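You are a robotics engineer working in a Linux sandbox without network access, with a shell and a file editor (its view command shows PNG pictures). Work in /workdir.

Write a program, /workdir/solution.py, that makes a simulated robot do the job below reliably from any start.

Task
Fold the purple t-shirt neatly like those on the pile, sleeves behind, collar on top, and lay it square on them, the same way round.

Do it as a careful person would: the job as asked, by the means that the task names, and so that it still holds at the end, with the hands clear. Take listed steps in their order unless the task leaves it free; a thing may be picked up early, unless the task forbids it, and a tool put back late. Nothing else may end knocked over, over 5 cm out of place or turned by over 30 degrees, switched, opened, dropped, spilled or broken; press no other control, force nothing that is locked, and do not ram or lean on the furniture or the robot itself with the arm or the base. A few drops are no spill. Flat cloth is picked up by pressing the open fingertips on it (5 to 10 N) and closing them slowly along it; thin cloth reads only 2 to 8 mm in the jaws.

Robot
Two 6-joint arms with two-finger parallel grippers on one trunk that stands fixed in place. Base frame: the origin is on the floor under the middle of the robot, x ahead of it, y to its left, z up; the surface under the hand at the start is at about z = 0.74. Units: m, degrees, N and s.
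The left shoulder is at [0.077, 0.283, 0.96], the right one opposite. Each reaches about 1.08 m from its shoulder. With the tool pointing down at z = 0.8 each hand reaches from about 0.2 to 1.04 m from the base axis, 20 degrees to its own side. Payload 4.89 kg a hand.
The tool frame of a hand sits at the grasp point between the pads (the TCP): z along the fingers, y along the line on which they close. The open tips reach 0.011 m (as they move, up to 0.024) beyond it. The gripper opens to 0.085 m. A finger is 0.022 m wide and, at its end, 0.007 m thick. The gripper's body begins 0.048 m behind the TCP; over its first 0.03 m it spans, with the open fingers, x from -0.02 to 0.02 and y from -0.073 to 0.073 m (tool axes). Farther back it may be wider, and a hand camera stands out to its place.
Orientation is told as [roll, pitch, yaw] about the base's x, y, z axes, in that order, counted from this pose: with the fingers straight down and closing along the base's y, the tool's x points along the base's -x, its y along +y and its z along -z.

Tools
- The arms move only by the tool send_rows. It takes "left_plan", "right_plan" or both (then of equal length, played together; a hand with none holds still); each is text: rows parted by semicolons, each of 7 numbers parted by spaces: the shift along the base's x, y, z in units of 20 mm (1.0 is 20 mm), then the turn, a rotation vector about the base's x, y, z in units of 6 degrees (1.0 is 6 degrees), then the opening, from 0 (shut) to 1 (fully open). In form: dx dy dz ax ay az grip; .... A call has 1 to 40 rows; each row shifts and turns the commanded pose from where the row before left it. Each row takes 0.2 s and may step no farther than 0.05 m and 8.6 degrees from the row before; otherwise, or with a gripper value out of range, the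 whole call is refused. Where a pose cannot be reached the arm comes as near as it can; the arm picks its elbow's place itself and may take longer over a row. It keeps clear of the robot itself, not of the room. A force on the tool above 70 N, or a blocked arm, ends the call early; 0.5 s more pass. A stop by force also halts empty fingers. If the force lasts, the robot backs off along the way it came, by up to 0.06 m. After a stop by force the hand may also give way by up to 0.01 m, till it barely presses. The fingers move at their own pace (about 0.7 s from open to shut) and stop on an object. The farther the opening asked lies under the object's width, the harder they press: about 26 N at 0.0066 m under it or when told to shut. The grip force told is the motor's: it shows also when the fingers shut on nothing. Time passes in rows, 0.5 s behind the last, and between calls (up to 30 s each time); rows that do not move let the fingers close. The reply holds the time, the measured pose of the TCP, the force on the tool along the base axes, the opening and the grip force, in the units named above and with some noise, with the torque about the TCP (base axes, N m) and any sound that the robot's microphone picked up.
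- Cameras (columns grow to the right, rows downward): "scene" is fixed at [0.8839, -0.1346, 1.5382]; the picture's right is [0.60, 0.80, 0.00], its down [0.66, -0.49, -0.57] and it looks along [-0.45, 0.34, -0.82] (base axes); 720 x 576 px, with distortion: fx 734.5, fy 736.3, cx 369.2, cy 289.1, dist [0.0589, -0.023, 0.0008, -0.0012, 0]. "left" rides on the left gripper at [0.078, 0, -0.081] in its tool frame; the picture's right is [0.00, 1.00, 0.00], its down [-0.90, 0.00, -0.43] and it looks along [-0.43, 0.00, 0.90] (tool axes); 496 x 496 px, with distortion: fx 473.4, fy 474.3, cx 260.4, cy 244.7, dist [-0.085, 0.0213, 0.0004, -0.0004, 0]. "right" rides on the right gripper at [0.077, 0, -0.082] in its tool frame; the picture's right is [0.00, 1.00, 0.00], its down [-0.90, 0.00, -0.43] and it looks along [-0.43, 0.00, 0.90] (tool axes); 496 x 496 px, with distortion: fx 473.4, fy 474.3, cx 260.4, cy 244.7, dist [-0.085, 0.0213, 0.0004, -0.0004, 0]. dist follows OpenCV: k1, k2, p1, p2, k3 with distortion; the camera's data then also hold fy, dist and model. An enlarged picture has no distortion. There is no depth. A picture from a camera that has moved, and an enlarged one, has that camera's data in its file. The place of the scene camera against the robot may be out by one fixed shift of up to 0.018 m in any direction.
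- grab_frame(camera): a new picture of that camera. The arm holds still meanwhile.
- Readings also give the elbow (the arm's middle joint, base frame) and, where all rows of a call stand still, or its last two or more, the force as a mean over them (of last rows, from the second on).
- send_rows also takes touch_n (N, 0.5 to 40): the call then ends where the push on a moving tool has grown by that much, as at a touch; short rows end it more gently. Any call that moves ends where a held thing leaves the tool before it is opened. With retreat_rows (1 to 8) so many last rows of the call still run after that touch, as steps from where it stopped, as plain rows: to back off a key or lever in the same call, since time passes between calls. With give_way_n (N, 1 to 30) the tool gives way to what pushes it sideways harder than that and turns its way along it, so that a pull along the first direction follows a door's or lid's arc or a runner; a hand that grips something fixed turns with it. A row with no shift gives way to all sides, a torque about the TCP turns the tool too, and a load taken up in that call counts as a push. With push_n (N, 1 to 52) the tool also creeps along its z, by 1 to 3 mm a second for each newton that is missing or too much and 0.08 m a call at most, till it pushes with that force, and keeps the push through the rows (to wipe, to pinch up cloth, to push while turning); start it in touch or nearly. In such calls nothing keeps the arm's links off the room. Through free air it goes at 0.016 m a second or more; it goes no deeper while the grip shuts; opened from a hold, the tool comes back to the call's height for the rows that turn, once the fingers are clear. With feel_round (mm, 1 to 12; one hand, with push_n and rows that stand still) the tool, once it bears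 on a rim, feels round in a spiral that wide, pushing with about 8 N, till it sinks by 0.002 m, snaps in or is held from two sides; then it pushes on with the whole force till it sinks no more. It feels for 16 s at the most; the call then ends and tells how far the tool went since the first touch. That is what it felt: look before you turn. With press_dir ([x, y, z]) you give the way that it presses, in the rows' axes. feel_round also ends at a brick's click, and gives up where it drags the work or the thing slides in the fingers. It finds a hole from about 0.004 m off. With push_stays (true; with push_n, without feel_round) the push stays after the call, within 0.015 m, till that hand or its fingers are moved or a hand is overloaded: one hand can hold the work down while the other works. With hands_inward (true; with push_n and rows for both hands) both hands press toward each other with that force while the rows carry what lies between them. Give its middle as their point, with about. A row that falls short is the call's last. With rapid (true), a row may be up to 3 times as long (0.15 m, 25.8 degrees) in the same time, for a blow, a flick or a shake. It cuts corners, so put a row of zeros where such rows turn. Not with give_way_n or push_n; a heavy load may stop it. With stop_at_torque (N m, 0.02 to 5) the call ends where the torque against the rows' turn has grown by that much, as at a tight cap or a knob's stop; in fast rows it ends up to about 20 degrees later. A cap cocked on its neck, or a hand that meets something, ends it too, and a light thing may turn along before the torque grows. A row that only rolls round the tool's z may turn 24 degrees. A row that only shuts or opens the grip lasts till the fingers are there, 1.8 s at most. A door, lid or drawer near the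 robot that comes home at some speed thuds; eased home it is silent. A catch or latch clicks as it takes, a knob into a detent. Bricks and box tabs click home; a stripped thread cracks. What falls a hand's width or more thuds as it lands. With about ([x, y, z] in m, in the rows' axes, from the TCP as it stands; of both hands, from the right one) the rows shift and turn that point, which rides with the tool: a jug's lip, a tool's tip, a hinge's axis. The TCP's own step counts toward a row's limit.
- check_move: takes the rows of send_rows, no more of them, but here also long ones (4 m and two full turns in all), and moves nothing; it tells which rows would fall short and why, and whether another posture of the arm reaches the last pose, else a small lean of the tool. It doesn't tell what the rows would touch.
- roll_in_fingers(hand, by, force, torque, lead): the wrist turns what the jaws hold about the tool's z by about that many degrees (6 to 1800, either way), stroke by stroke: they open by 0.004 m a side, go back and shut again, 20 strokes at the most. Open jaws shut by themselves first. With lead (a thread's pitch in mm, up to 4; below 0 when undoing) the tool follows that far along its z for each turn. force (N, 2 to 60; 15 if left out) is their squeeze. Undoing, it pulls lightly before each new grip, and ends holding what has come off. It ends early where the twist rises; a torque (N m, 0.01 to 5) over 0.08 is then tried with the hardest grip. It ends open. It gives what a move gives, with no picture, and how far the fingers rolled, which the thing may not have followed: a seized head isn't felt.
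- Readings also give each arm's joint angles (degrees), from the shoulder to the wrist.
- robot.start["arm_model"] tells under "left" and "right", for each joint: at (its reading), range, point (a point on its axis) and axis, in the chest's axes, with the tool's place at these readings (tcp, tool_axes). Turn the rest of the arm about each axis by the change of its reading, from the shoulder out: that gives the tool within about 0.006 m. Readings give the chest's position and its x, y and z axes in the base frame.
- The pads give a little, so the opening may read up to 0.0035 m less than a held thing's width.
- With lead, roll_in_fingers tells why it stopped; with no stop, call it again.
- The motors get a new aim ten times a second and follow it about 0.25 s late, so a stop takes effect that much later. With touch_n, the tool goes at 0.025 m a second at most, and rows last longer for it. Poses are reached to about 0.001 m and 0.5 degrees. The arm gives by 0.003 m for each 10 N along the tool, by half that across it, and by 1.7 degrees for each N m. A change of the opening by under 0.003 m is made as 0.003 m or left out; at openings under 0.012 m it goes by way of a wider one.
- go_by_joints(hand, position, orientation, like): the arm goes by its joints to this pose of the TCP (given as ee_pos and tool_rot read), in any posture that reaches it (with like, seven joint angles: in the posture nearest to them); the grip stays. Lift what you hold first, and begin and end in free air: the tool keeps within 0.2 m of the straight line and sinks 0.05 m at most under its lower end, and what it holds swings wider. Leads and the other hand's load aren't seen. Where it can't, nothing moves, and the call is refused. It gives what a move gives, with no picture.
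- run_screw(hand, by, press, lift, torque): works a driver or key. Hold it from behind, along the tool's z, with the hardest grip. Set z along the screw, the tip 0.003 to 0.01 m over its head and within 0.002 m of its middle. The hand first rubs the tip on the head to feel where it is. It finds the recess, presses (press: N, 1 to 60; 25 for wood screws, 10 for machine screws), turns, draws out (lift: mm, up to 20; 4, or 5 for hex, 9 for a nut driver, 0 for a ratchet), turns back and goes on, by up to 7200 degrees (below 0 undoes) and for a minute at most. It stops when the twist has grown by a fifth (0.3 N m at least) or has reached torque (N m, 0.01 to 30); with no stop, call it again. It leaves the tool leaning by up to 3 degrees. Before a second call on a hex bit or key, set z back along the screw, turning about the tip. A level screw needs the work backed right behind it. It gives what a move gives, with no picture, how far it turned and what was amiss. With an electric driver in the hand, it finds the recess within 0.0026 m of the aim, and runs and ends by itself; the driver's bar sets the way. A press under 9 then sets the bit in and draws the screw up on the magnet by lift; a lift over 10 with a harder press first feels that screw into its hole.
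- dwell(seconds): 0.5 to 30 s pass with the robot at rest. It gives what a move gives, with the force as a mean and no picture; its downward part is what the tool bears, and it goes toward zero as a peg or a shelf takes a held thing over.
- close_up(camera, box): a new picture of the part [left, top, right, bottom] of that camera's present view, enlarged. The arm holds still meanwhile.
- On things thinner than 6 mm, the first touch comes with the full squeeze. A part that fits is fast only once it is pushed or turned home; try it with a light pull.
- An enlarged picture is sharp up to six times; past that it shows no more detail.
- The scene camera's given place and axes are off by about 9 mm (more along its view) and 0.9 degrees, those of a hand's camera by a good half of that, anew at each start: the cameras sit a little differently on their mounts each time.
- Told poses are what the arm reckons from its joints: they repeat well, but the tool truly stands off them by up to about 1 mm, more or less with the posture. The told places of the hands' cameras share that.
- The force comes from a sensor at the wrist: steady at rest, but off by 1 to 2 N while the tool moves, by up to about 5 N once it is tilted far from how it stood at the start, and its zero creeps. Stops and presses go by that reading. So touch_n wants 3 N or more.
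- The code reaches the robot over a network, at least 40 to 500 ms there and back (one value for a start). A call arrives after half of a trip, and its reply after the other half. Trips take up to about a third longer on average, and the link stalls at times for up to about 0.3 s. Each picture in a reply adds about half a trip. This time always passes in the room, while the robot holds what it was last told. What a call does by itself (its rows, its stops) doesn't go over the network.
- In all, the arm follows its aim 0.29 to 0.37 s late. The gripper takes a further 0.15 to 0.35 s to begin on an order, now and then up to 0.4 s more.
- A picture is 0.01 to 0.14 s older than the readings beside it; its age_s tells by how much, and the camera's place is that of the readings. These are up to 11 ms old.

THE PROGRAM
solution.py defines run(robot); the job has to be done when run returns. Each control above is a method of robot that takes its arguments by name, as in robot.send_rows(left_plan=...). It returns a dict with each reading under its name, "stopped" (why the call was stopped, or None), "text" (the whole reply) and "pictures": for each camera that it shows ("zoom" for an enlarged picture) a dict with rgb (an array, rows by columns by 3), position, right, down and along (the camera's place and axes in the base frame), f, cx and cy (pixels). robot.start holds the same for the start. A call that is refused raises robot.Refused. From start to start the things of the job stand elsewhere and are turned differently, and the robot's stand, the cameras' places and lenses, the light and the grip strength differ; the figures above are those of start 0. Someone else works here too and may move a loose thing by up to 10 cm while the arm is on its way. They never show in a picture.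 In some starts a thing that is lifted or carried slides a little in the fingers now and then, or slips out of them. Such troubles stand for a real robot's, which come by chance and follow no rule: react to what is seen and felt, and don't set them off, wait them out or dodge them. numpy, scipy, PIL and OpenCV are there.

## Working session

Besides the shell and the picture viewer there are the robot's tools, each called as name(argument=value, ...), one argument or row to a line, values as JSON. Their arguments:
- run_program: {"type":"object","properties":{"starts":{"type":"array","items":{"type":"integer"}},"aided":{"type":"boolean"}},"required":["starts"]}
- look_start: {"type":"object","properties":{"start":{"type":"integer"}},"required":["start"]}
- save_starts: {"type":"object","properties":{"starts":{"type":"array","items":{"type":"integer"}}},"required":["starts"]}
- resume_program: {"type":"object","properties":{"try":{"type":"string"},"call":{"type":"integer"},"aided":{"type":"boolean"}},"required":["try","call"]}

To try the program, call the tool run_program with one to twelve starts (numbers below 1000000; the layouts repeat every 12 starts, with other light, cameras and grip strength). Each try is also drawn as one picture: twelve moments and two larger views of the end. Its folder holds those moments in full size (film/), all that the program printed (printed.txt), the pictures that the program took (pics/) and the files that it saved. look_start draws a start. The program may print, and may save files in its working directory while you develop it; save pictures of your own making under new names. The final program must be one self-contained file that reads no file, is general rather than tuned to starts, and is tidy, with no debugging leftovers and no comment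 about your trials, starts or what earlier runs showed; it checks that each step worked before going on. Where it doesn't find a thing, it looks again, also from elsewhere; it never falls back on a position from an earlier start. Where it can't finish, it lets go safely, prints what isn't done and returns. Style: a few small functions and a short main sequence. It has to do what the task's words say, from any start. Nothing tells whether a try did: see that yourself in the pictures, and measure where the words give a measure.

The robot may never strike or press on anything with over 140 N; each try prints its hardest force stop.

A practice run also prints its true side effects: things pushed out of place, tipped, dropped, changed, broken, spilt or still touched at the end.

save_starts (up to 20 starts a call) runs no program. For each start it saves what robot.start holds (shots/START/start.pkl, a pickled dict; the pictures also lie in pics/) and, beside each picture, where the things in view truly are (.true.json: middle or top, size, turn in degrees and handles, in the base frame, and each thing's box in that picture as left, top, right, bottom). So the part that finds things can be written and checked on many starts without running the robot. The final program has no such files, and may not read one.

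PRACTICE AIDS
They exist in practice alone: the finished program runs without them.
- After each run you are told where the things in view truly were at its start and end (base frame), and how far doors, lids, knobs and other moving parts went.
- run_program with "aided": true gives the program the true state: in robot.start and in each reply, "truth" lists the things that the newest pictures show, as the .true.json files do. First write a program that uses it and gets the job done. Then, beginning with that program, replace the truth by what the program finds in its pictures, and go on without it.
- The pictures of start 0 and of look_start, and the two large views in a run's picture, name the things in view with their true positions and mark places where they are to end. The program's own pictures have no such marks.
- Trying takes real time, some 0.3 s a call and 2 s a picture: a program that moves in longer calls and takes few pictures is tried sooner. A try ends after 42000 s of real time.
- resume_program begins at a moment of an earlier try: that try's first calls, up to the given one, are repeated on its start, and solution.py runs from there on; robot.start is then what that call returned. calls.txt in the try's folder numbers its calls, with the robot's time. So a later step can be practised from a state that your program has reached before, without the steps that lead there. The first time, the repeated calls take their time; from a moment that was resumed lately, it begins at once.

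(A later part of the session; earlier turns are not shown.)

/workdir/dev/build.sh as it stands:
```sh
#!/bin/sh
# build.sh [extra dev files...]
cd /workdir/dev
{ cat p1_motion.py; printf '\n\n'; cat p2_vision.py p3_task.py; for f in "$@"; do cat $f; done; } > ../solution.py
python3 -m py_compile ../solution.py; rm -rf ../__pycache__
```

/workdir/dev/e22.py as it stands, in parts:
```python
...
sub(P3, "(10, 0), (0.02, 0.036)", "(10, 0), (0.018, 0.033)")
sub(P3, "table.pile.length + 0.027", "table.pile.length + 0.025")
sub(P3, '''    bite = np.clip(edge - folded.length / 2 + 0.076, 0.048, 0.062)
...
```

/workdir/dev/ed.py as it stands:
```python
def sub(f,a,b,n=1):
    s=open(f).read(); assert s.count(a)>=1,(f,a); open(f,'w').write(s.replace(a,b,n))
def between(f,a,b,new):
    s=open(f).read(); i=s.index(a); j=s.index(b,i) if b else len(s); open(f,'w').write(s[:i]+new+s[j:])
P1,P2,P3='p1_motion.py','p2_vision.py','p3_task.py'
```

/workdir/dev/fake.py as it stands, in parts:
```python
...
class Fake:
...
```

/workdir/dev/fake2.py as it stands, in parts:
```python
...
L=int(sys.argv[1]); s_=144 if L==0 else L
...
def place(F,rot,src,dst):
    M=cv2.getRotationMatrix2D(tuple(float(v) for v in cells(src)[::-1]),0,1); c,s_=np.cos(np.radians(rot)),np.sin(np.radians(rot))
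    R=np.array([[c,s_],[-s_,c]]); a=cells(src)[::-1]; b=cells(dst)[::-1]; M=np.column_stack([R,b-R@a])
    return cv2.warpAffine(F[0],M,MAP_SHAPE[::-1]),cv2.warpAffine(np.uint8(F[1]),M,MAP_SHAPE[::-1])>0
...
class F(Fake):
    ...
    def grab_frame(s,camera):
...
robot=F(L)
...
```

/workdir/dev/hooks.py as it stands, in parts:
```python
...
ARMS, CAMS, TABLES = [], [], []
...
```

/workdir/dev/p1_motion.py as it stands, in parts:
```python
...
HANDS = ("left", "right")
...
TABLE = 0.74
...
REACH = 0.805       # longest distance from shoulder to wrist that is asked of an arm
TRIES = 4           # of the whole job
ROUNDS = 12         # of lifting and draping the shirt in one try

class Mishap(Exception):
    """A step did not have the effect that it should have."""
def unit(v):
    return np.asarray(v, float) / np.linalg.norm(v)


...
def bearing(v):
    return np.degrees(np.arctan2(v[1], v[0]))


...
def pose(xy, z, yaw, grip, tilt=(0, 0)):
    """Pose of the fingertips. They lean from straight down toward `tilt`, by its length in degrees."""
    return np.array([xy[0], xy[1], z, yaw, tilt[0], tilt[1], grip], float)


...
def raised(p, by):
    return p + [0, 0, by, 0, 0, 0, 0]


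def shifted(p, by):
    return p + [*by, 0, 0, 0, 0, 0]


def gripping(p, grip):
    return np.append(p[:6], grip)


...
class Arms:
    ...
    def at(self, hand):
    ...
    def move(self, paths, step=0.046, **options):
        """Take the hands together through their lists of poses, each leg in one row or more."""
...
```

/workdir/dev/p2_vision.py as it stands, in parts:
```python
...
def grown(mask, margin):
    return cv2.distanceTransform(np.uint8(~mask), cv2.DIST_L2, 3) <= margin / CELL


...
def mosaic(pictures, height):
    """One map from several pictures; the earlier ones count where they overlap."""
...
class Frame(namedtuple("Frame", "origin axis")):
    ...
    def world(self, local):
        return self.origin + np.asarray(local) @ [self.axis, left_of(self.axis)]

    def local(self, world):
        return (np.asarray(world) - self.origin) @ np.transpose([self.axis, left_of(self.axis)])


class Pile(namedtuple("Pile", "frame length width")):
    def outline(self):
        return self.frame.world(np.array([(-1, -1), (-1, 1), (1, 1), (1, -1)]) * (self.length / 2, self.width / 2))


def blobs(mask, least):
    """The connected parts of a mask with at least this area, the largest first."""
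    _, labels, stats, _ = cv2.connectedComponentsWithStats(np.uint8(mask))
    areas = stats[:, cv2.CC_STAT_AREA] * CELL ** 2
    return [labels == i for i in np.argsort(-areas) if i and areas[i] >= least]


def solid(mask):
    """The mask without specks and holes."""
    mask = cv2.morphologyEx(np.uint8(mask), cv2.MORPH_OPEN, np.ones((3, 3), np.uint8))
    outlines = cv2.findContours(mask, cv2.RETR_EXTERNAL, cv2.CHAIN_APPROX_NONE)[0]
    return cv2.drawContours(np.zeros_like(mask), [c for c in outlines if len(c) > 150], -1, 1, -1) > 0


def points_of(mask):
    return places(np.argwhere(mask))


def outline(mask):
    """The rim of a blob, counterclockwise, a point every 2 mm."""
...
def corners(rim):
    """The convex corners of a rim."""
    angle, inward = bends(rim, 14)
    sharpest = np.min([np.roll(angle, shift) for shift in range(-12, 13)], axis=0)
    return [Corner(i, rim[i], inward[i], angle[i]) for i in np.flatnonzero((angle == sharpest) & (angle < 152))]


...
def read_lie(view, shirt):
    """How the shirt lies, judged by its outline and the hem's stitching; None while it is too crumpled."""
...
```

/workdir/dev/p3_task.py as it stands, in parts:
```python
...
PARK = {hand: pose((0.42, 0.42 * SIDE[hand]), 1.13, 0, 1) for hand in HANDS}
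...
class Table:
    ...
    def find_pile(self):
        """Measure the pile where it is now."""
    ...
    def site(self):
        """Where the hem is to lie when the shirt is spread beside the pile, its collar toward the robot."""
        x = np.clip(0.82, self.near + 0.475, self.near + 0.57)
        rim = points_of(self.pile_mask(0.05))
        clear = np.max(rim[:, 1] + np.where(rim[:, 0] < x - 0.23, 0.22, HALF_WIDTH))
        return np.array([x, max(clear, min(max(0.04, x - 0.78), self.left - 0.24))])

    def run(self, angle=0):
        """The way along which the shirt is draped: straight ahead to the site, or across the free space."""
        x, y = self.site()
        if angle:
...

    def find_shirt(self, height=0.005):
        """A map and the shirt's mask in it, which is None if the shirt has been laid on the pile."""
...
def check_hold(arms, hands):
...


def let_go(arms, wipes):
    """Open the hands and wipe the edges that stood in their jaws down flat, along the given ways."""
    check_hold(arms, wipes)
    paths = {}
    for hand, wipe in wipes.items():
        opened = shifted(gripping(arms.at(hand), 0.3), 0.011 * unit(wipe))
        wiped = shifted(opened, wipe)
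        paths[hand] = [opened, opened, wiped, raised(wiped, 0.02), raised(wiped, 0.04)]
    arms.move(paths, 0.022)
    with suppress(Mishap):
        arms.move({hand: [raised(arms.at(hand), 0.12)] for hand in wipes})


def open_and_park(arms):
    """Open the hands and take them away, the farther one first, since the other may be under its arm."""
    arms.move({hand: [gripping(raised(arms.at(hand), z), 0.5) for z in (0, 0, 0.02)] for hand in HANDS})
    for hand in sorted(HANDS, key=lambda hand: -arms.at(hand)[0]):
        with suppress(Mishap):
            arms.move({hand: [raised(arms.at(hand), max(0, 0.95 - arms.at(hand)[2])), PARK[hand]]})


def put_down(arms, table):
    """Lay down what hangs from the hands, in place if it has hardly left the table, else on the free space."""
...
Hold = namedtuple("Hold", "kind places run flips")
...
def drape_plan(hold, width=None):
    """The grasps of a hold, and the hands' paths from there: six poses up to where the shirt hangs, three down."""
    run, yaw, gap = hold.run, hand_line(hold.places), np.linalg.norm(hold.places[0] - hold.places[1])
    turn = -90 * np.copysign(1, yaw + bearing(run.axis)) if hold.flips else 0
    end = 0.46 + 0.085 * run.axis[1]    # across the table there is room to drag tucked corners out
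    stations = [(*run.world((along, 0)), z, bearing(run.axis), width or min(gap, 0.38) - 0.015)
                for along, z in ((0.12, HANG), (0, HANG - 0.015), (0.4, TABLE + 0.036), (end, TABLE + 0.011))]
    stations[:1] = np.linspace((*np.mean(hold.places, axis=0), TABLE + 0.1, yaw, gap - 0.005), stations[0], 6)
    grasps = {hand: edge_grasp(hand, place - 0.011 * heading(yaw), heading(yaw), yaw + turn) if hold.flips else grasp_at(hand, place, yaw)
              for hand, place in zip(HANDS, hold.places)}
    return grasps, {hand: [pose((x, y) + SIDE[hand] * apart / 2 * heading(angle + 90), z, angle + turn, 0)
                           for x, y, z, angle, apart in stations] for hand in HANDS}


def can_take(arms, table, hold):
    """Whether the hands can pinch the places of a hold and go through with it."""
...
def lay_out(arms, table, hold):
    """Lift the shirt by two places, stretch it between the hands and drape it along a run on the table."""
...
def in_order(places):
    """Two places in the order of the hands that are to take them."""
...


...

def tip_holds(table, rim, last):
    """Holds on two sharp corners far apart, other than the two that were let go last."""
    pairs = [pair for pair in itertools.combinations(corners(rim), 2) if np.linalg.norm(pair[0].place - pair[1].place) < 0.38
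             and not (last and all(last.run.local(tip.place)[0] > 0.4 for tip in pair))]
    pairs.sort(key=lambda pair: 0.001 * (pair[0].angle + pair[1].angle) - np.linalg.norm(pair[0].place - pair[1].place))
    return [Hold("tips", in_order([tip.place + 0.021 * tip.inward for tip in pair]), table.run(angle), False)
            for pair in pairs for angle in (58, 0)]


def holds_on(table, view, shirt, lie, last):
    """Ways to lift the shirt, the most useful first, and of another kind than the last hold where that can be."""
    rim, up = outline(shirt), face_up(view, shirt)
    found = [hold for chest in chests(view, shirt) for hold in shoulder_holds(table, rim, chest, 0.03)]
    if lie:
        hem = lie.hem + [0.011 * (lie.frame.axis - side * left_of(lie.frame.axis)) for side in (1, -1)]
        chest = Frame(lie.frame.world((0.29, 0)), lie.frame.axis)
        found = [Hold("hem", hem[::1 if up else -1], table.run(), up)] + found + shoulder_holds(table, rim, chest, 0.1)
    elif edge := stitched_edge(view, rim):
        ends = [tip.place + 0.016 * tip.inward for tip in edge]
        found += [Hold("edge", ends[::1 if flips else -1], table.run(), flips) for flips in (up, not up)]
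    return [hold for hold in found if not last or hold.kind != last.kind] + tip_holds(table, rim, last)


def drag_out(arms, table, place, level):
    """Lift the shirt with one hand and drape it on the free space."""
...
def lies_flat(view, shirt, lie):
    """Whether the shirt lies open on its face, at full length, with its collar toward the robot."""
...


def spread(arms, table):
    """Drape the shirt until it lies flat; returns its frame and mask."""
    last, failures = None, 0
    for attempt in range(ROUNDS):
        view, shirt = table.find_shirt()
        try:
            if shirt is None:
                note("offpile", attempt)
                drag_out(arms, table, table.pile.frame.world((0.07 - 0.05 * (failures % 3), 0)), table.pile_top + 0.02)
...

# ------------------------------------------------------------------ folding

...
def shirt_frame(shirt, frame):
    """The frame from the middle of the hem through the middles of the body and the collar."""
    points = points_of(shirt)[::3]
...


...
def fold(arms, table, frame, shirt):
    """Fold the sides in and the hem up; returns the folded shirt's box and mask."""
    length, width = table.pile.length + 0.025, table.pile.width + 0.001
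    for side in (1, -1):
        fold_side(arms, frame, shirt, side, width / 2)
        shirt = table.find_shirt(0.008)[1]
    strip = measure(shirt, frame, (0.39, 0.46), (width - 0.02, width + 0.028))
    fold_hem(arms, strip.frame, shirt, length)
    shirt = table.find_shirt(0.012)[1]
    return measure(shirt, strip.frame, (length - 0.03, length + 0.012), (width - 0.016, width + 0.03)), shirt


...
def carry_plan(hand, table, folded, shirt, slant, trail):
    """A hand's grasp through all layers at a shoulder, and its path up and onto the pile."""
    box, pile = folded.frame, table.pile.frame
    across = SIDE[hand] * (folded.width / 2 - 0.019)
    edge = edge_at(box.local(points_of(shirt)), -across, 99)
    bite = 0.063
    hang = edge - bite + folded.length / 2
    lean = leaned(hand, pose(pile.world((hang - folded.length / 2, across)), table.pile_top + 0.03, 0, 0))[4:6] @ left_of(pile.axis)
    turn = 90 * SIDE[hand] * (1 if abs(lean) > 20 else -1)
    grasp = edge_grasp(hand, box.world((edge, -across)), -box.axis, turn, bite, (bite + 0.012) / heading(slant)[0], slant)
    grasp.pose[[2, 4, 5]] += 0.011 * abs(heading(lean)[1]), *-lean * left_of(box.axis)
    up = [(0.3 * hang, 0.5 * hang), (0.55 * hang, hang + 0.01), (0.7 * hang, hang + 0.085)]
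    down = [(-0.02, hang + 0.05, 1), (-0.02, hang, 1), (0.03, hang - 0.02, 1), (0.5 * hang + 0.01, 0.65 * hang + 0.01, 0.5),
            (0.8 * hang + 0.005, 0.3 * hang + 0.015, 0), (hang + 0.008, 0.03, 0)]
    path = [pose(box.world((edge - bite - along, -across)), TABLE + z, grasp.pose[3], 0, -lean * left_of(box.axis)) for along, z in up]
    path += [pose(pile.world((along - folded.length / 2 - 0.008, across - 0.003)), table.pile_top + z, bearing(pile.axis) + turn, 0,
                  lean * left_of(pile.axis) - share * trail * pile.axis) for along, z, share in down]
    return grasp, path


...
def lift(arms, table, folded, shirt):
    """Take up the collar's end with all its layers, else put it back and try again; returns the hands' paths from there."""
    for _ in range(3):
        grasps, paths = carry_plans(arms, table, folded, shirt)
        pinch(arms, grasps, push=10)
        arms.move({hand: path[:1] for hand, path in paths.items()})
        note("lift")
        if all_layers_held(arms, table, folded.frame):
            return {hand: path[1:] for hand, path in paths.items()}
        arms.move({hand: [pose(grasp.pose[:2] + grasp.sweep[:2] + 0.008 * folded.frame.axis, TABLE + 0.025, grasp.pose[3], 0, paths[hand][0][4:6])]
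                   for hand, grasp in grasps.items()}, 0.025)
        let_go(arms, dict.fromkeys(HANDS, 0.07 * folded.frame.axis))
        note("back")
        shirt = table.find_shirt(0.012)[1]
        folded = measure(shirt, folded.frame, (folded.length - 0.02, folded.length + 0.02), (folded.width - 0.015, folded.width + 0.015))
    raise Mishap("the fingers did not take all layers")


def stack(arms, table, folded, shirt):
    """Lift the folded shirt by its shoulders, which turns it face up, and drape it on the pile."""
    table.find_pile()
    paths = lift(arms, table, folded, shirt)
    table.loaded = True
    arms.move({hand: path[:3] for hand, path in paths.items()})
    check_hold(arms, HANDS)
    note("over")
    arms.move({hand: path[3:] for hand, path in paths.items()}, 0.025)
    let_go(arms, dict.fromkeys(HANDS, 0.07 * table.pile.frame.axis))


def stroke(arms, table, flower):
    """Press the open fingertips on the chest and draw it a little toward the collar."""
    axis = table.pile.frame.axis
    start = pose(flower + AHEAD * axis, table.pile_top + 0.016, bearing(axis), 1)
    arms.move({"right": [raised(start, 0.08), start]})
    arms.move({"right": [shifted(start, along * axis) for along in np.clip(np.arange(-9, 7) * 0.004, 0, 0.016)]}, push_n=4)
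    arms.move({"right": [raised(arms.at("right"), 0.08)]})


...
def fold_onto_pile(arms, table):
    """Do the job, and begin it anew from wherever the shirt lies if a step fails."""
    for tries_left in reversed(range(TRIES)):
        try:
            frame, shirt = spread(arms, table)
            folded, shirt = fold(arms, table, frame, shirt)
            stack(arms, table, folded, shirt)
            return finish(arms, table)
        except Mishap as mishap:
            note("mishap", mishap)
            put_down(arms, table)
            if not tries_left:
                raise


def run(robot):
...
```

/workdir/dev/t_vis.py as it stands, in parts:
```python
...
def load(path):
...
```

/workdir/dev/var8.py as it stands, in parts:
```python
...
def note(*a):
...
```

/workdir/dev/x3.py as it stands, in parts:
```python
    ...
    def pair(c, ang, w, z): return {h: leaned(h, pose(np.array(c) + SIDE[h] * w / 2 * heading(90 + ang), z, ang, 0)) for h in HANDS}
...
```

View /tmp/a.png

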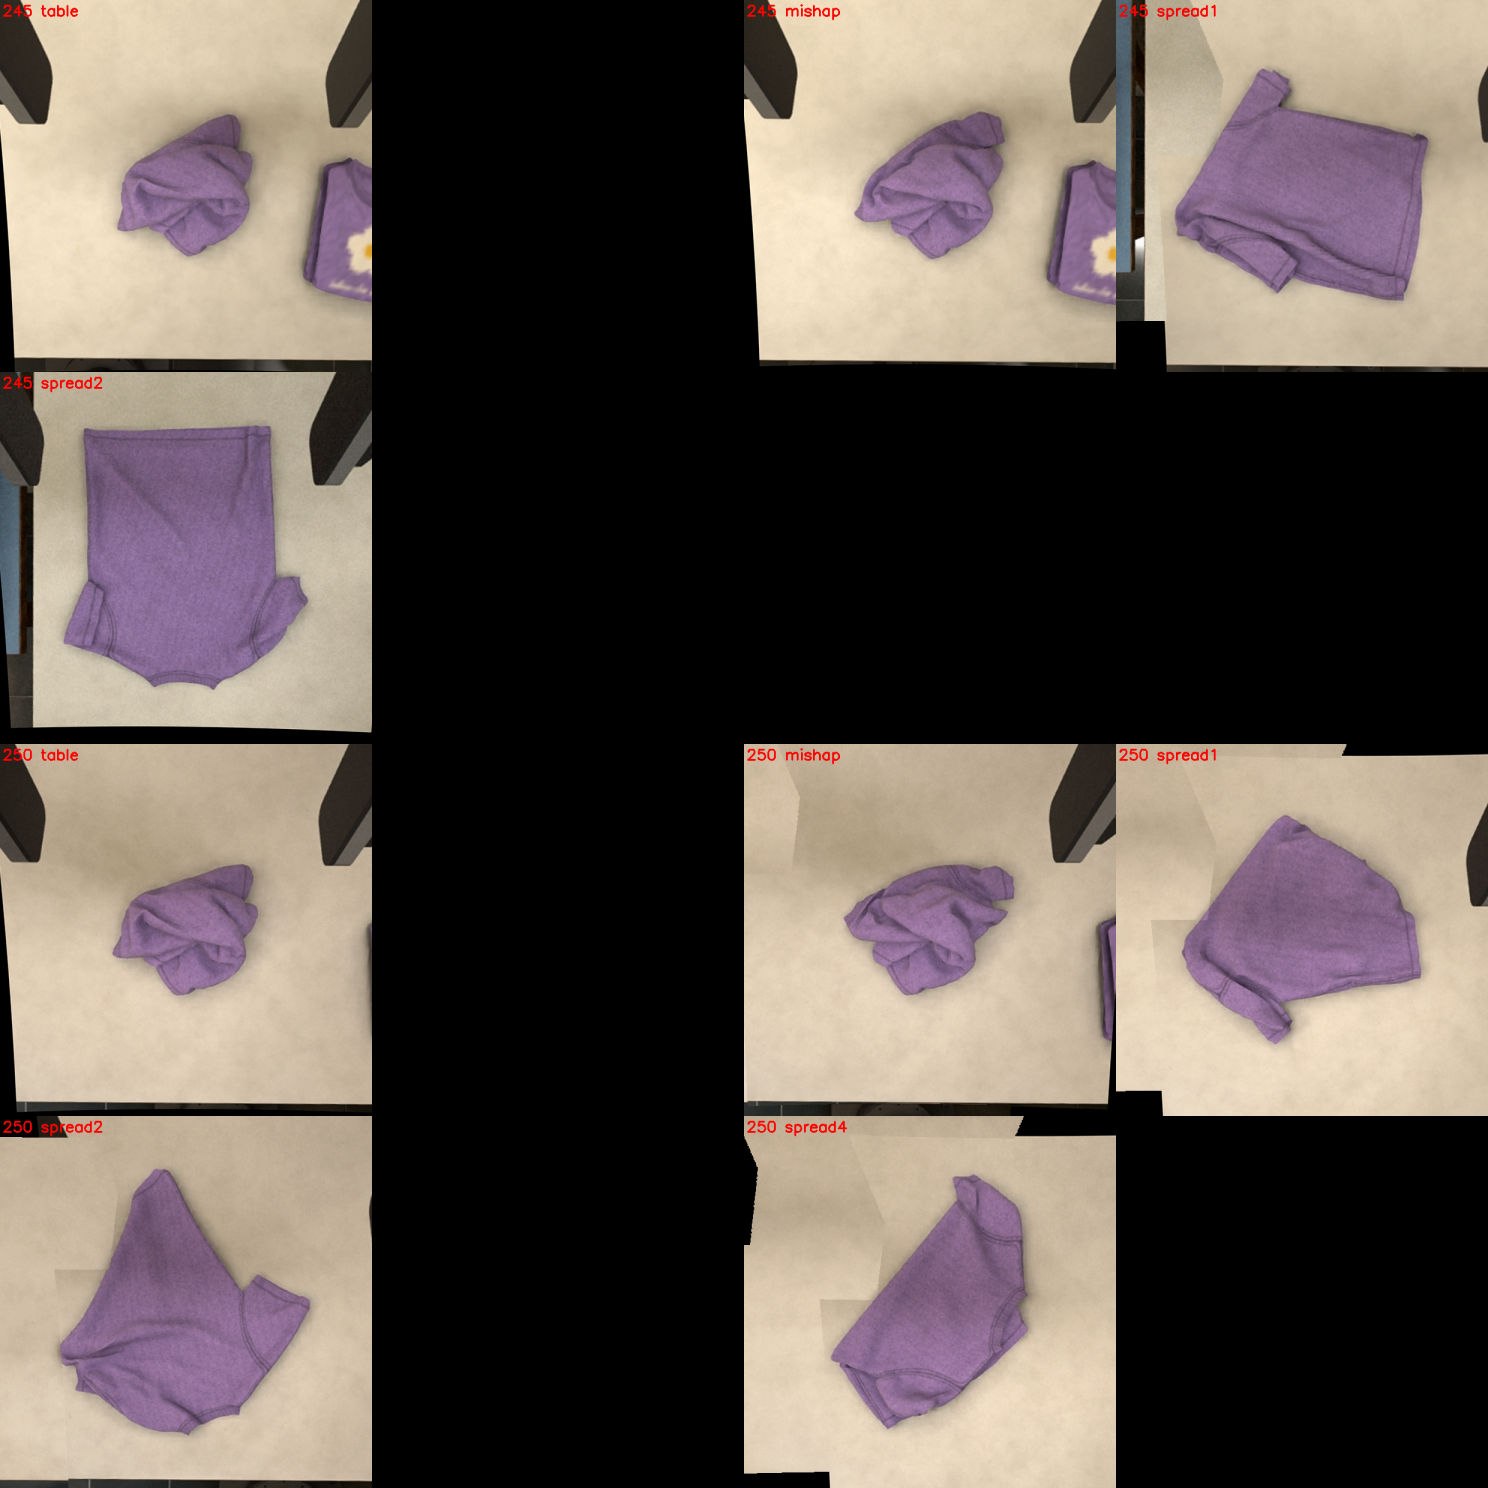

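```bash
cd /workdir/dev; for f in p1_motion p2_vision p3_task; do cp $f.py ${f}_v8.py; done; cat > /tmp/e.py <<'E'
exec(open('/workdir/dev/ed.py').read())
sub(P1,'''TRIES = 4           # of the whole job
ROUNDS = 12         # of lifting and draping the shirt in one try''','''TRIES = 4           # of the whole job
ROUNDS = 22         # of looking at the loose shirt and draping it, over all tries''')
between(P3,'def let_go(','def open_and_park','''def let_go(arms, wipes, thick=False):
    """Open the hands and wipe the edges that stood in their jaws down flat, along the given ways."""
    check_hold(arms, wipes)
    grip, shifts = (0.65, (0.002, 0.023, 0.023)) if thick else (0.3, (0.011, 0.011))    # many layers need room to unroll
    paths = {}
    for hand, wipe in wipes.items():
        opened = [shifted(gripping(arms.at(hand), grip), shift * unit(wipe)) for shift in shifts]
        paths[hand] = opened + [raised(shifted(opened[-1], wipe), z) for z in (0, 0.02, 0.04)]
    arms.move(paths, 0.022)
    with suppress(Mishap):
        arms.move({hand: [raised(arms.at(hand), 0.12)] for hand in wipes})


''')
sub(P3,'''    end = 0.46 + 0.085 * run.axis[1]    # across the table there is room to drag tucked corners out''',
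'''    end = 0.44 if hold.flips else 0.46 + 0.085 * run.axis[1]    # across the table there is room to drag tucked corners out''')
sub(P3,'(0.4, TABLE + 0.036), (end, TABLE + 0.011)','(min(0.4, end - 0.06), TABLE + 0.036), (end, TABLE + 0.011)')
between(P3,'def tip_holds(','def holds_on','''def tip_holds(table, rim, last, lost):
    """Holds on two sharp corners far apart: first those of a hold that was just lost, never the two let go last."""
    pairs = [pair for pair in itertools.combinations(corners(rim), 2) if np.linalg.norm(pair[0].place - pair[1].place) < 0.38
             and not (last and all(last.run.local(tip.place)[0] > 0.4 for tip in pair))]
    pairs.sort(key=lambda pair: 0.001 * (pair[0].angle + pair[1].angle) - np.linalg.norm(pair[0].place - pair[1].place))
    pairs = [in_order([tip.place + 0.021 * tip.inward for tip in pair]) for pair in pairs]
    if lost:
        pairs.sort(key=lambda pair: min(0.13, np.linalg.norm(np.subtract(pair, lost.places), axis=1).sum()))
    return [Hold("tips", pair, table.run(angle), False) for pair in pairs for angle in (58, 0)]


''')
sub(P3,'def holds_on(table, view, shirt, lie, last):','def holds_on(table, view, shirt, lie, last, lost):')
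sub(P3,'+ tip_holds(table, rim, last)','+ tip_holds(table, rim, last, lost)')
between(P3,'def spread(','# ------------------------------------------------------------------ folding','''def spread(arms, table, rounds):
    """Drape the shirt until it lies flat; returns its frame and mask."""
    last, hold, failures = None, None, 0
    for attempt in rounds:
        view, shirt = table.find_shirt()
        try:
            if shirt is None:
                note("offpile", attempt)
                drag_out(arms, table, table.pile.frame.world((0.07 - 0.05 * (failures % 3), 0)), table.pile_top + 0.02)
                continue
            lie = read_lie(view, shirt)
            if lie and lies_flat(view, shirt, lie):
                note("spread", attempt, lie, view, shirt, None)
                table.loaded = False
                return shirt_frame(shirt, lie.frame), shirt
            holds = holds_on(table, view, shirt, lie, last, lost=hold if failures else None)
            hold = next(itertools.islice((h for h in holds if can_take(arms, table, h)), failures // 2, None), None)
            note("spread", attempt, lie, view, shirt, hold or "drag")
            if hold:
                lay_out(arms, table, hold)
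            else:
                inner = points_of(shirt & ~grown(~shirt, 0.018))
                drag_out(arms, table, inner[np.argmin(np.linalg.norm(inner - table.site() + (0.25, 0), axis=1))], TABLE + 0.01)
            last, failures = hold, 0
        except Mishap as mishap:
            note("mishap", mishap)
            put_down(arms, table)
            failures += 1
    raise Mishap("the shirt did not come to lie flat")


''')
sub(P3,'table.pile.length + 0.025','table.pile.length + 0.027')
sub(P3,'along - folded.length / 2 - 0.008, across - 0.003','along - folded.length / 2 - 0.004, across - 0.003')
sub(P3,'let_go(arms, dict.fromkeys(HANDS, 0.07 * folded.frame.axis))','let_go(arms, dict.fromkeys(HANDS, 0.07 * folded.frame.axis), thick=True)')
between(P3,'def stack(','def stroke(','''def wipe_shoulder(arms, table, held):
    """Wipe the cloth flat with the right hand where the left one held it and could not follow through."""
    axis = table.pile.frame.axis
    start = pose(held[:2] - 0.035 * axis, held[2] + 0.005, bearing(axis) + 90, 0.2)
    end = raised(shifted(start, 0.12 * axis), -0.007)
    arms.move({"left": [PARK["left"]]})
    arms.move({"right": [raised(start, 0.1), raised(start, 0.03)]})
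    arms.move({"right": [start, end, raised(end, 0.06)]}, 0.022)


def stack(arms, table, folded, shirt):
    """Lift the folded shirt by its shoulders, which turns it face up, and drape it on the pile."""
    table.find_pile()
    paths, axis = lift(arms, table, folded, shirt), table.pile.frame.axis
    table.loaded = True
    arms.move({hand: path[:3] for hand, path in paths.items()})
    check_hold(arms, HANDS)
    note("over")
    arms.move({hand: path[3:] for hand, path in paths.items()}, 0.025)
    let_go(arms, dict.fromkeys(HANDS, 0.07 * axis), thick=True)
    if np.linalg.norm(arms.at("left")[:2] - paths["left"][-1][:2] - 0.093 * axis) > 0.02:
        note("rewipe")
        wipe_shoulder(arms, table, paths["left"][-1])


''')
sub(P3,'flower + AHEAD * axis','flower + 0.05 * axis')
sub(P3,'''    for tries_left in reversed(range(TRIES)):
        try:
            frame, shirt = spread(arms, table)''','''    rounds = iter(range(ROUNDS))
    for tries_left in reversed(range(TRIES)):
        try:
            frame, shirt = spread(arms, table, rounds)''')
E
python3 /tmp/e.py && cat t_vis.py && cat fake2.py | head -60
```

```text
import glob, json, sys, time
exec(open('p1_motion.py').read()+open('p2_vision.py').read()+open('p3_task.py').read()); note=lambda *a:None
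def load(path):
    d=json.load(open(path+'.json')); d={k:(np.array(v,float) if isinstance(v,list) and k!='truth' else v) for k,v in d.items()}
    d['rgb']=cv2.imread(path+'.png')[:,:,::-1].copy()
    if 'hand_pose' in d: d['free']=finger_mask(d,d['hand_pose'],d['width']); return corrected(d,d['error'])
    A=axes(d); zt=0.9025*A[2]-0.43*A[1]; yt=A[0]; xt=np.cross(yt,zt)
    tcp=d['position']-0.078*xt+0.081*zt
    class R: start={'left_ee_pos':tcp,'left_tool_rot':Rotation.from_matrix(np.column_stack([-xt,yt,-zt])).as_euler('xyz',degrees=True)}
    d['free']=finger_mask(d,Arms(R).at('left'),0.085)
    return d
def crop(im,mask,size=600):
    c=np.argwhere(mask); c=((c.min(0)+c.max(0))//2)
    im=np.pad(im,((size,size),(size,size),(0,0))); return im[c[0]+size//2:c[0]+size*3//2,c[1]+size//2:c[1]+size*3//2]
def pt(p): return tuple(int(v) for v in cells(p)[::-1])
def sheet(ims,cols,scale,name='/tmp/a.png'):
    ims=[cv2.resize(m,None,fx=scale,fy=scale,interpolation=cv2.INTER_AREA) for m in ims]
    while len(ims)%cols: ims.append(ims[0]*0)
    cv2.imwrite(name,np.vstack([np.hstack(ims[i:i+cols]) for i in range(0,len(ims),cols)])[:,:,::-1])
"""python3 fake2.py LAYOUT : runs solution.py against a flat-textured fake world"""
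import sys, os, pickle, glob, json, numpy as np, cv2
os.chdir('/workdir/dev')
exec(open('t_vis.py').read())
from fake import Fake
L=int(sys.argv[1]); s_=144 if L==0 else L
d=f'/workdir/runs/005_start{s_}/'; E=pickle.load(open(d+'E.pkl','rb'))
g=lambda n,h: corrected(load(glob.glob(d+f'v*{n}.png')[0][:-4]),E[h])
vp=top_view(g('pile0','right'),0.772); pile,_=read_folded(solid(vp.purple),next(chests(vp,solid(vp.purple)))); pm=solid(vp.purple)&grown(filled(pile.outline()),0.01)
vh=top_view(g('calleft0','left'),0.755); hm=blobs(solid(vh.purple&~grown(pm,0.012)),0.01)[0]
m=mosaic([g('survL','left'),g('survR','right')],TABLE); hc=points_of(hm).mean(0)
near=hc[0]-table_edge(m,hc,(-1,0)); left=hc[1]+table_edge(m,hc,(0,1))
if L==8: near=0.23
bg=np.full((*MAP_SHAPE,3),50,np.uint8); bg[filled([(near,left),(near+0.7,left),(near+0.7,left-1.22),(near,left-1.22)])]=(190,185,165)
def shot(f):
    v=top_view(load(f),0.745); return v.rgb,blobs(solid(v.purple),0.01)[0]
F1=shot('/workdir/runs/004_start12/v010_flat1'); F2=shot('/workdir/runs/004_start12/v019_flat2')
def place(F,rot,src,dst):
    M=cv2.getRotationMatrix2D(tuple(float(v) for v in cells(src)[::-1]),0,1); c,s_=np.cos(np.radians(rot)),np.sin(np.radians(rot))
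    R=np.array([[c,s_],[-s_,c]]); a=cells(src)[::-1]; b=cells(dst)[::-1]; M=np.column_stack([R,b-R@a])
    return cv2.warpAffine(F[0],M,MAP_SHAPE[::-1]),cv2.warpAffine(np.uint8(F[1]),M,MAP_SHAPE[::-1])>0
def state(n):
    if n==0: return vh.rgb,hm
    site=ns['TABLES'][0].site()
    if n==1: return place(G1,58,S177,site-(0.435,0.19))
    if n<6: return place(G[n-2],180,(0.403,0.21),site)
    return G1[0],G1[1]&False
def shot2(f):
    v=top_view(load(glob.glob('/workdir/runs/008_start177/v*_'+f+'_left.png')[0][:-4]),0.745); return v.rgb,max(blobs(solid(v.purple),0.01),key=lambda b:points_of(b)[:,1].mean())
S177=(0.395,0.221); G1=shot2('spread0'); G=[shot2(f) for f in('spread1','side-1','side1','hem')]
STATES=[0]*7
class F(Fake):
    stage=0; held=False
    def send_rows(s,**kw):
        r=Fake.send_rows(s,**kw)
        for h in HANDS[1:]:
            if h+'_plan' in kw:
                gr=float(kw[h+'_plan'].split()[-1])
                if gr==0: s.held=True
                elif s.held: s.held=False; s.stage=min(s.stage+(not ns['STAGE'][0].startswith('slee')),len(STATES)-1)
        return r
    def check_move(s,**kw):
        for p in kw.values():
            R=np.array([[float(x) for x in r.split()] for r in p.split(';')]); assert len(R)<=40
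            tot=np.linalg.norm(R[:,:3],axis=1).sum()*0.02; turn=np.linalg.norm(R[:,3:6],axis=1).sum()*6
            if tot>3 or turn>500: print('check totals',tot,turn)
        return {'text':'every row is in reach'}
    def grab_frame(s,camera):
        pic=dict(s.start['pictures'][camera])
        if camera=='scene': return dict(s.st,pictures={camera:pic})
        R=Rotation.from_euler('xyz',s.st[camera+'_tool_rot'],degrees=True)
        pic.update(position=np.array(s.st[camera+'_ee_pos'])+R.apply((-0.078,0,0.081)),right=R.apply((0,1.,0)),down=R.apply((0.9025,0,0.4307)),along=R.apply((0.4307,0,-0.9025)))
        uv=np.float32(np.stack(np.meshgrid(np.arange(496),np.arange(496)),-1)).reshape(-1,1,2)
        ray=np.column_stack([cv2.undistortPoints(uv,*lens(pic))[:,0],np.ones(496*496)])@axes(pic)
        def samp(im,z,shift=(0,0)):
            P=pic['position'][:2]+ray[:,:2]*((z-pic['position'][2])/ray[:,2:])-shift; c=np.float32((P-ORIGIN)/CELL).reshape(496,496,2)
            return cv2.remap(im,c[...,1],c[...,0],cv2.INTER_LINEAR)
        rgb=samp(bg,TABLE); im,mask=state(s.stage)
        shift=(0,0)
        for im,mask,z,sh in ((im,mask,0.75,shift),(vp.rgb,pm,0.774,(0,0))):
```

```bash
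cd /workdir/dev; cat > t_lost.py <<'E'
exec(open('/workdir/dev/t_vis.py').read()); import re
class T:
    def run(s,a): return a
for k in (245,250):
    d=f'/workdir/runs/023_start{k}'; L=open(d+'/log.txt').read()
    pl=[np.array([float(x) for x in re.findall(r'-?\d+\.\d*',l.split('places=')[1])][:4]).reshape(2,2) for l in L.split('\n') if l.startswith('## spread')and 'places' in l]
    v=mosaic([load(sorted(glob.glob(d+'/v???_mishap_*.png'))[0][:-4])],0.745); sh=min(blobs(solid(v.purple),0.012),key=lambda b:np.linalg.norm(points_of(b).mean(0)-pl[0].mean(0)))
    print(k,'first',pl[0].tolist(),'then',pl[1].tolist(),'now',np.round(tip_holds(T(),outline(sh),None,Hold('',pl[0],0,0))[0].places,3).tolist(),[(c.place.round(3).tolist(),int(c.angle)) for c in corners(outline(sh))])
E
python3 t_lost.py; cat > var9.py <<'E'


TRIES, ROUNDS = 1, 6
_note = note
def note(*a):
    _note(*a)
    if a[0] in ("rewipe",): ARMS[0].robot.grab_frame(camera="scene")
E
./build.sh hooks.py var9.py; python3 fake2.py 5 2>&1 | tail -3; grep "##" log.txt | cut -c1-150 | tail -22; rm -f log.txt v*.png v*.json
```

```text
245 first [[0.529, -0.199], [0.687, -0.366]] then [[0.551, -0.189], [0.692, -0.395]] now [[0.552, -0.19], [0.693, -0.396]] [([0.545, -0.4], 142), ([0.629, -0.418], 125), ([0.673, -0.42], 115), ([0.707, -0.411], 124), ([0.545, -0.17], 91), ([0.514, -0.24], 151), ([0.471, -0.3], 122)]
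250 first [[0.556, 0.208], [0.676, 0.013]] then [[0.603, 0.203], [0.61, -0.025]] now [[0.603, 0.204], [0.655, -0.041]] [([0.531, 0.007], 136), ([0.612, -0.046], 71), ([0.642, -0.058], 99), ([0.606, 0.225], 114), ([0.538, 0.175], 125), ([0.478, 0.122], 121)]
## mishap the shirt is out of sight
[114 send2 t=184.9 real=7] r: [0.42, -0.
Not done: the shirt does not lie neatly folded on the pile (the shirt is out of sight).grep: log.txt: No such file or directory
```

```bash
cd /workdir/dev; python3 fake2.py 5 2>&1 | grep "##" | cut -c1-110 | tail -14; rm -f log.txt v*.png v*.json; cat > /tmp/t.py <<'E'
import os; os.chdir('/workdir/dev')
exec(open('t_vis.py').read())
from fake import Fake
import inspect; print(inspect.signature(Fake.__init__))
E
python3 /tmp/t.py; tail -12 fake2.py
```

```text
## spread 0 [-] tips58 Hold(kind='tips', places=[([ 0.526, -0.199]), ([ 0.682, -0.365])], run=Frame(origin=([ 
## spread 1 [0.784 0.204 0.415 90] hem0 Hold(kind='hem', places=([[ 0.614, -0.113], [ 0.432 , -0.111]]), run=F
## spread 2 [0.914 0.273 0.441 180] flat None
## side 1 [0.020 0.141] [0.303 0.187] [ 0.802 -0.048] [ 0.518 -0.019] Frame(origin=([ 0.821, -0.002 ]), axis=(
## side -1 [0.017 0.083] [0.363 0.086] [0.802 0.111] [0.456 0.117] Frame(origin=([ 0.821, -0.002 ]), axis=([-0
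## measure [ 0.42 0.191 0.991 -179.625] [ 0.218 -0.003]
## hem 0.215 -0.000 0.000 {'left': (-0.204), 'right': (-0.213)} {'left': ([0.491, 0.054, 0.762 ]), 'right': ([
## measure [ 0.216 0.191 0.979 -179.625] [ 0.114 -0.001]
## stack (26, 0) {'left': Grasp(pose=([ 4.524e-01, 6.520e-02, 7.642e-01, 9.037e+01, 2.621e+01, -3.278e+01, 9.8
## lift
## layers left 0 4.0
## layers right 4654 4.0
## back
## mishap the shirt is out of sight
        def samp(im,z,shift=(0,0)):
            P=pic['position'][:2]+ray[:,:2]*((z-pic['position'][2])/ray[:,2:])-shift; c=np.float32((P-ORIGIN)/CELL).reshape(496,496,2)
            return cv2.remap(im,c[...,1],c[...,0],cv2.INTER_LINEAR)
        rgb=samp(bg,TABLE); im,mask=state(s.stage)
        shift=(0,0)
        for im,mask,z,sh in ((im,mask,0.75,shift),(vp.rgb,pm,0.774,(0,0))):
            k=samp(np.uint8(mask)*255,z,sh)>128; rgb[k]=samp(im,z,sh)[k]
        return dict(s.st,pictures={camera:dict(pic,rgb=rgb)})
robot=F(L)
wd=f'/tmp/fake_start{L}'; os.system(f'rm -rf {wd}; mkdir {wd}'); os.chdir(wd)
ns={}; exec(open('/workdir/solution.py').read(),ns); ns['run'](robot)
os.system("grep -v '^\\[' log.txt | cut -c1-200 | head -24; grep t= log.txt | tail -1 | cut -c1-40")Traceback (most recent call last):
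  File "/tmp/t.py", line 3, in <module>
    from fake import Fake
ModuleNotFoundError: No module named 'fake'
```

```bash
cd /workdir/dev; sed -e 's/^ns={}; exec(open(.\/workdir\/solution.py.).read(),ns); /ns={}; exec(open("\/workdir\/solution.py").read(),ns); ns["all_layers_held"]=lambda *a:True; /' -e 's/head -24/tail -8/' fake2.py > fake3.py; python3 fake3.py 5 2>&1 | cut -c1-200 | tail -10; awk '/## over/{f=1} f{print}' /tmp/fake_start5/log.txt | cut -c1-220 | head -14;  python3 fake3.py 1 2>&1 | cut -c1-200 | tail -6
```

```text
## measure [ 0.216 0.191 0.979 -179.625] [ 0.114 -0.001]
## stack (26, 0) {'left': Grasp(pose=([ 4.524e-01, 6.520e-02, 7.642e-01, 9.037e+01, 2.621e+01, -3.278e+01, 9.817e-01]), sweep=([ 0.033, 0.000, -0.018])), 'right': Grasp(pose=([ 4.485e-01, -8.798e-02, 
## lift
## over
## rewipe
## done
## final [-0.028 0. -0. 1. -0. 0.997] [-0.104 -0.087] [0.106 0.088]
## mishap the shirt does not lie smooth and square on the pile
[113 send2 t=197.9 real=6] r: [0.42, -0.
Not done: the shirt does not lie neatly folded on the pile (the shirt does not lie smooth and square on the pile).
## over
[97 send14 t=171.0 real=6] l: [0.551, -0.513, 0.819] [-19, 50, 70] F=[0.0, 0.0, 0.0] w=0.004 r: [0.528, -0.683, 0.828] [0, 0, 79] F=[0.0, 0.0, 0.0] w=0.004 
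[98 send15 t=174.7 real=6] l: [0.614, -0.484, 0.855] [-34, 57, 60] F=[0.0, 0.0, 0.0] w=0.05525000000000001 r: [0.619, -0.701, 0.868] [0, 0, 79] F=[0.0, 0.0, 0.0] w=0.05525000000000001 
[99 send3 t=176.0 real=6] l: [0.614, -0.484, 0.975] [-34, 57, 60] F=[0.0, 0.0, 0.0] w=0.05525000000000001 r: [0.619, -0.701, 0.988] [0, 0, 79] F=[0.0, 0.0, 0.0] w=0.05525000000000001 
## rewipe
[100 v100_rewipe_scene] []
[101 send21 t=180.9 real=6] l: [0.42, 0.42, 1.154] [0, 0, 0] F=[0.0, 0.0, 0.0] w=0.085 
[102 send7 t=183.0 real=6] r: [0.518, -0.525, 0.863] [0, 0, 79] F=[0.0, 0.0, 0.0] w=0.017 
[103 send11 t=185.9 real=6] r: [0.636, -0.548, 0.886] [0, 0, 79] F=[0.0, 0.0, 0.0] w=0.017 
## done
[104 send10 t=188.6 real=6] l: [0.42, 0.42, 1.154] [0, 0, 0] F=[0.0, 0.0, 0.0] w=0.085 r: [0.367, -0.598, 1.11] [0, -1, 0] F=[0.0, 0.0, 0.0] w=0.085 
[105 v105_done_right] []
[106 send4 t=190.1 real=6] l: [0.42, 0.42, 1.154] [0, 0, 0] F=[0.0, 0.0, 0.0] w=0.085 r: [0.529, -0.598, 1.085] [0, 23, 0] F=[0.0, 0.0, 0.0] w=0.085 
[107 v107_done_right] []
## over
## done
## final [-0.028 0. 0. 1.002 -0.003 0.993] [-0.107 -0.087] [0.103 0.088]
## mishap the shirt does not lie smooth and square on the pile
[107 send2 t=190.1 real=6] r: [0.42, -0.
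Not done: the shirt does not lie neatly folded on the pile (the shirt does not lie smooth and square on the pile).
```

```bash
cd /workdir/dev; ./build.sh hooks.py var9.py
```

```text
(no output)
```

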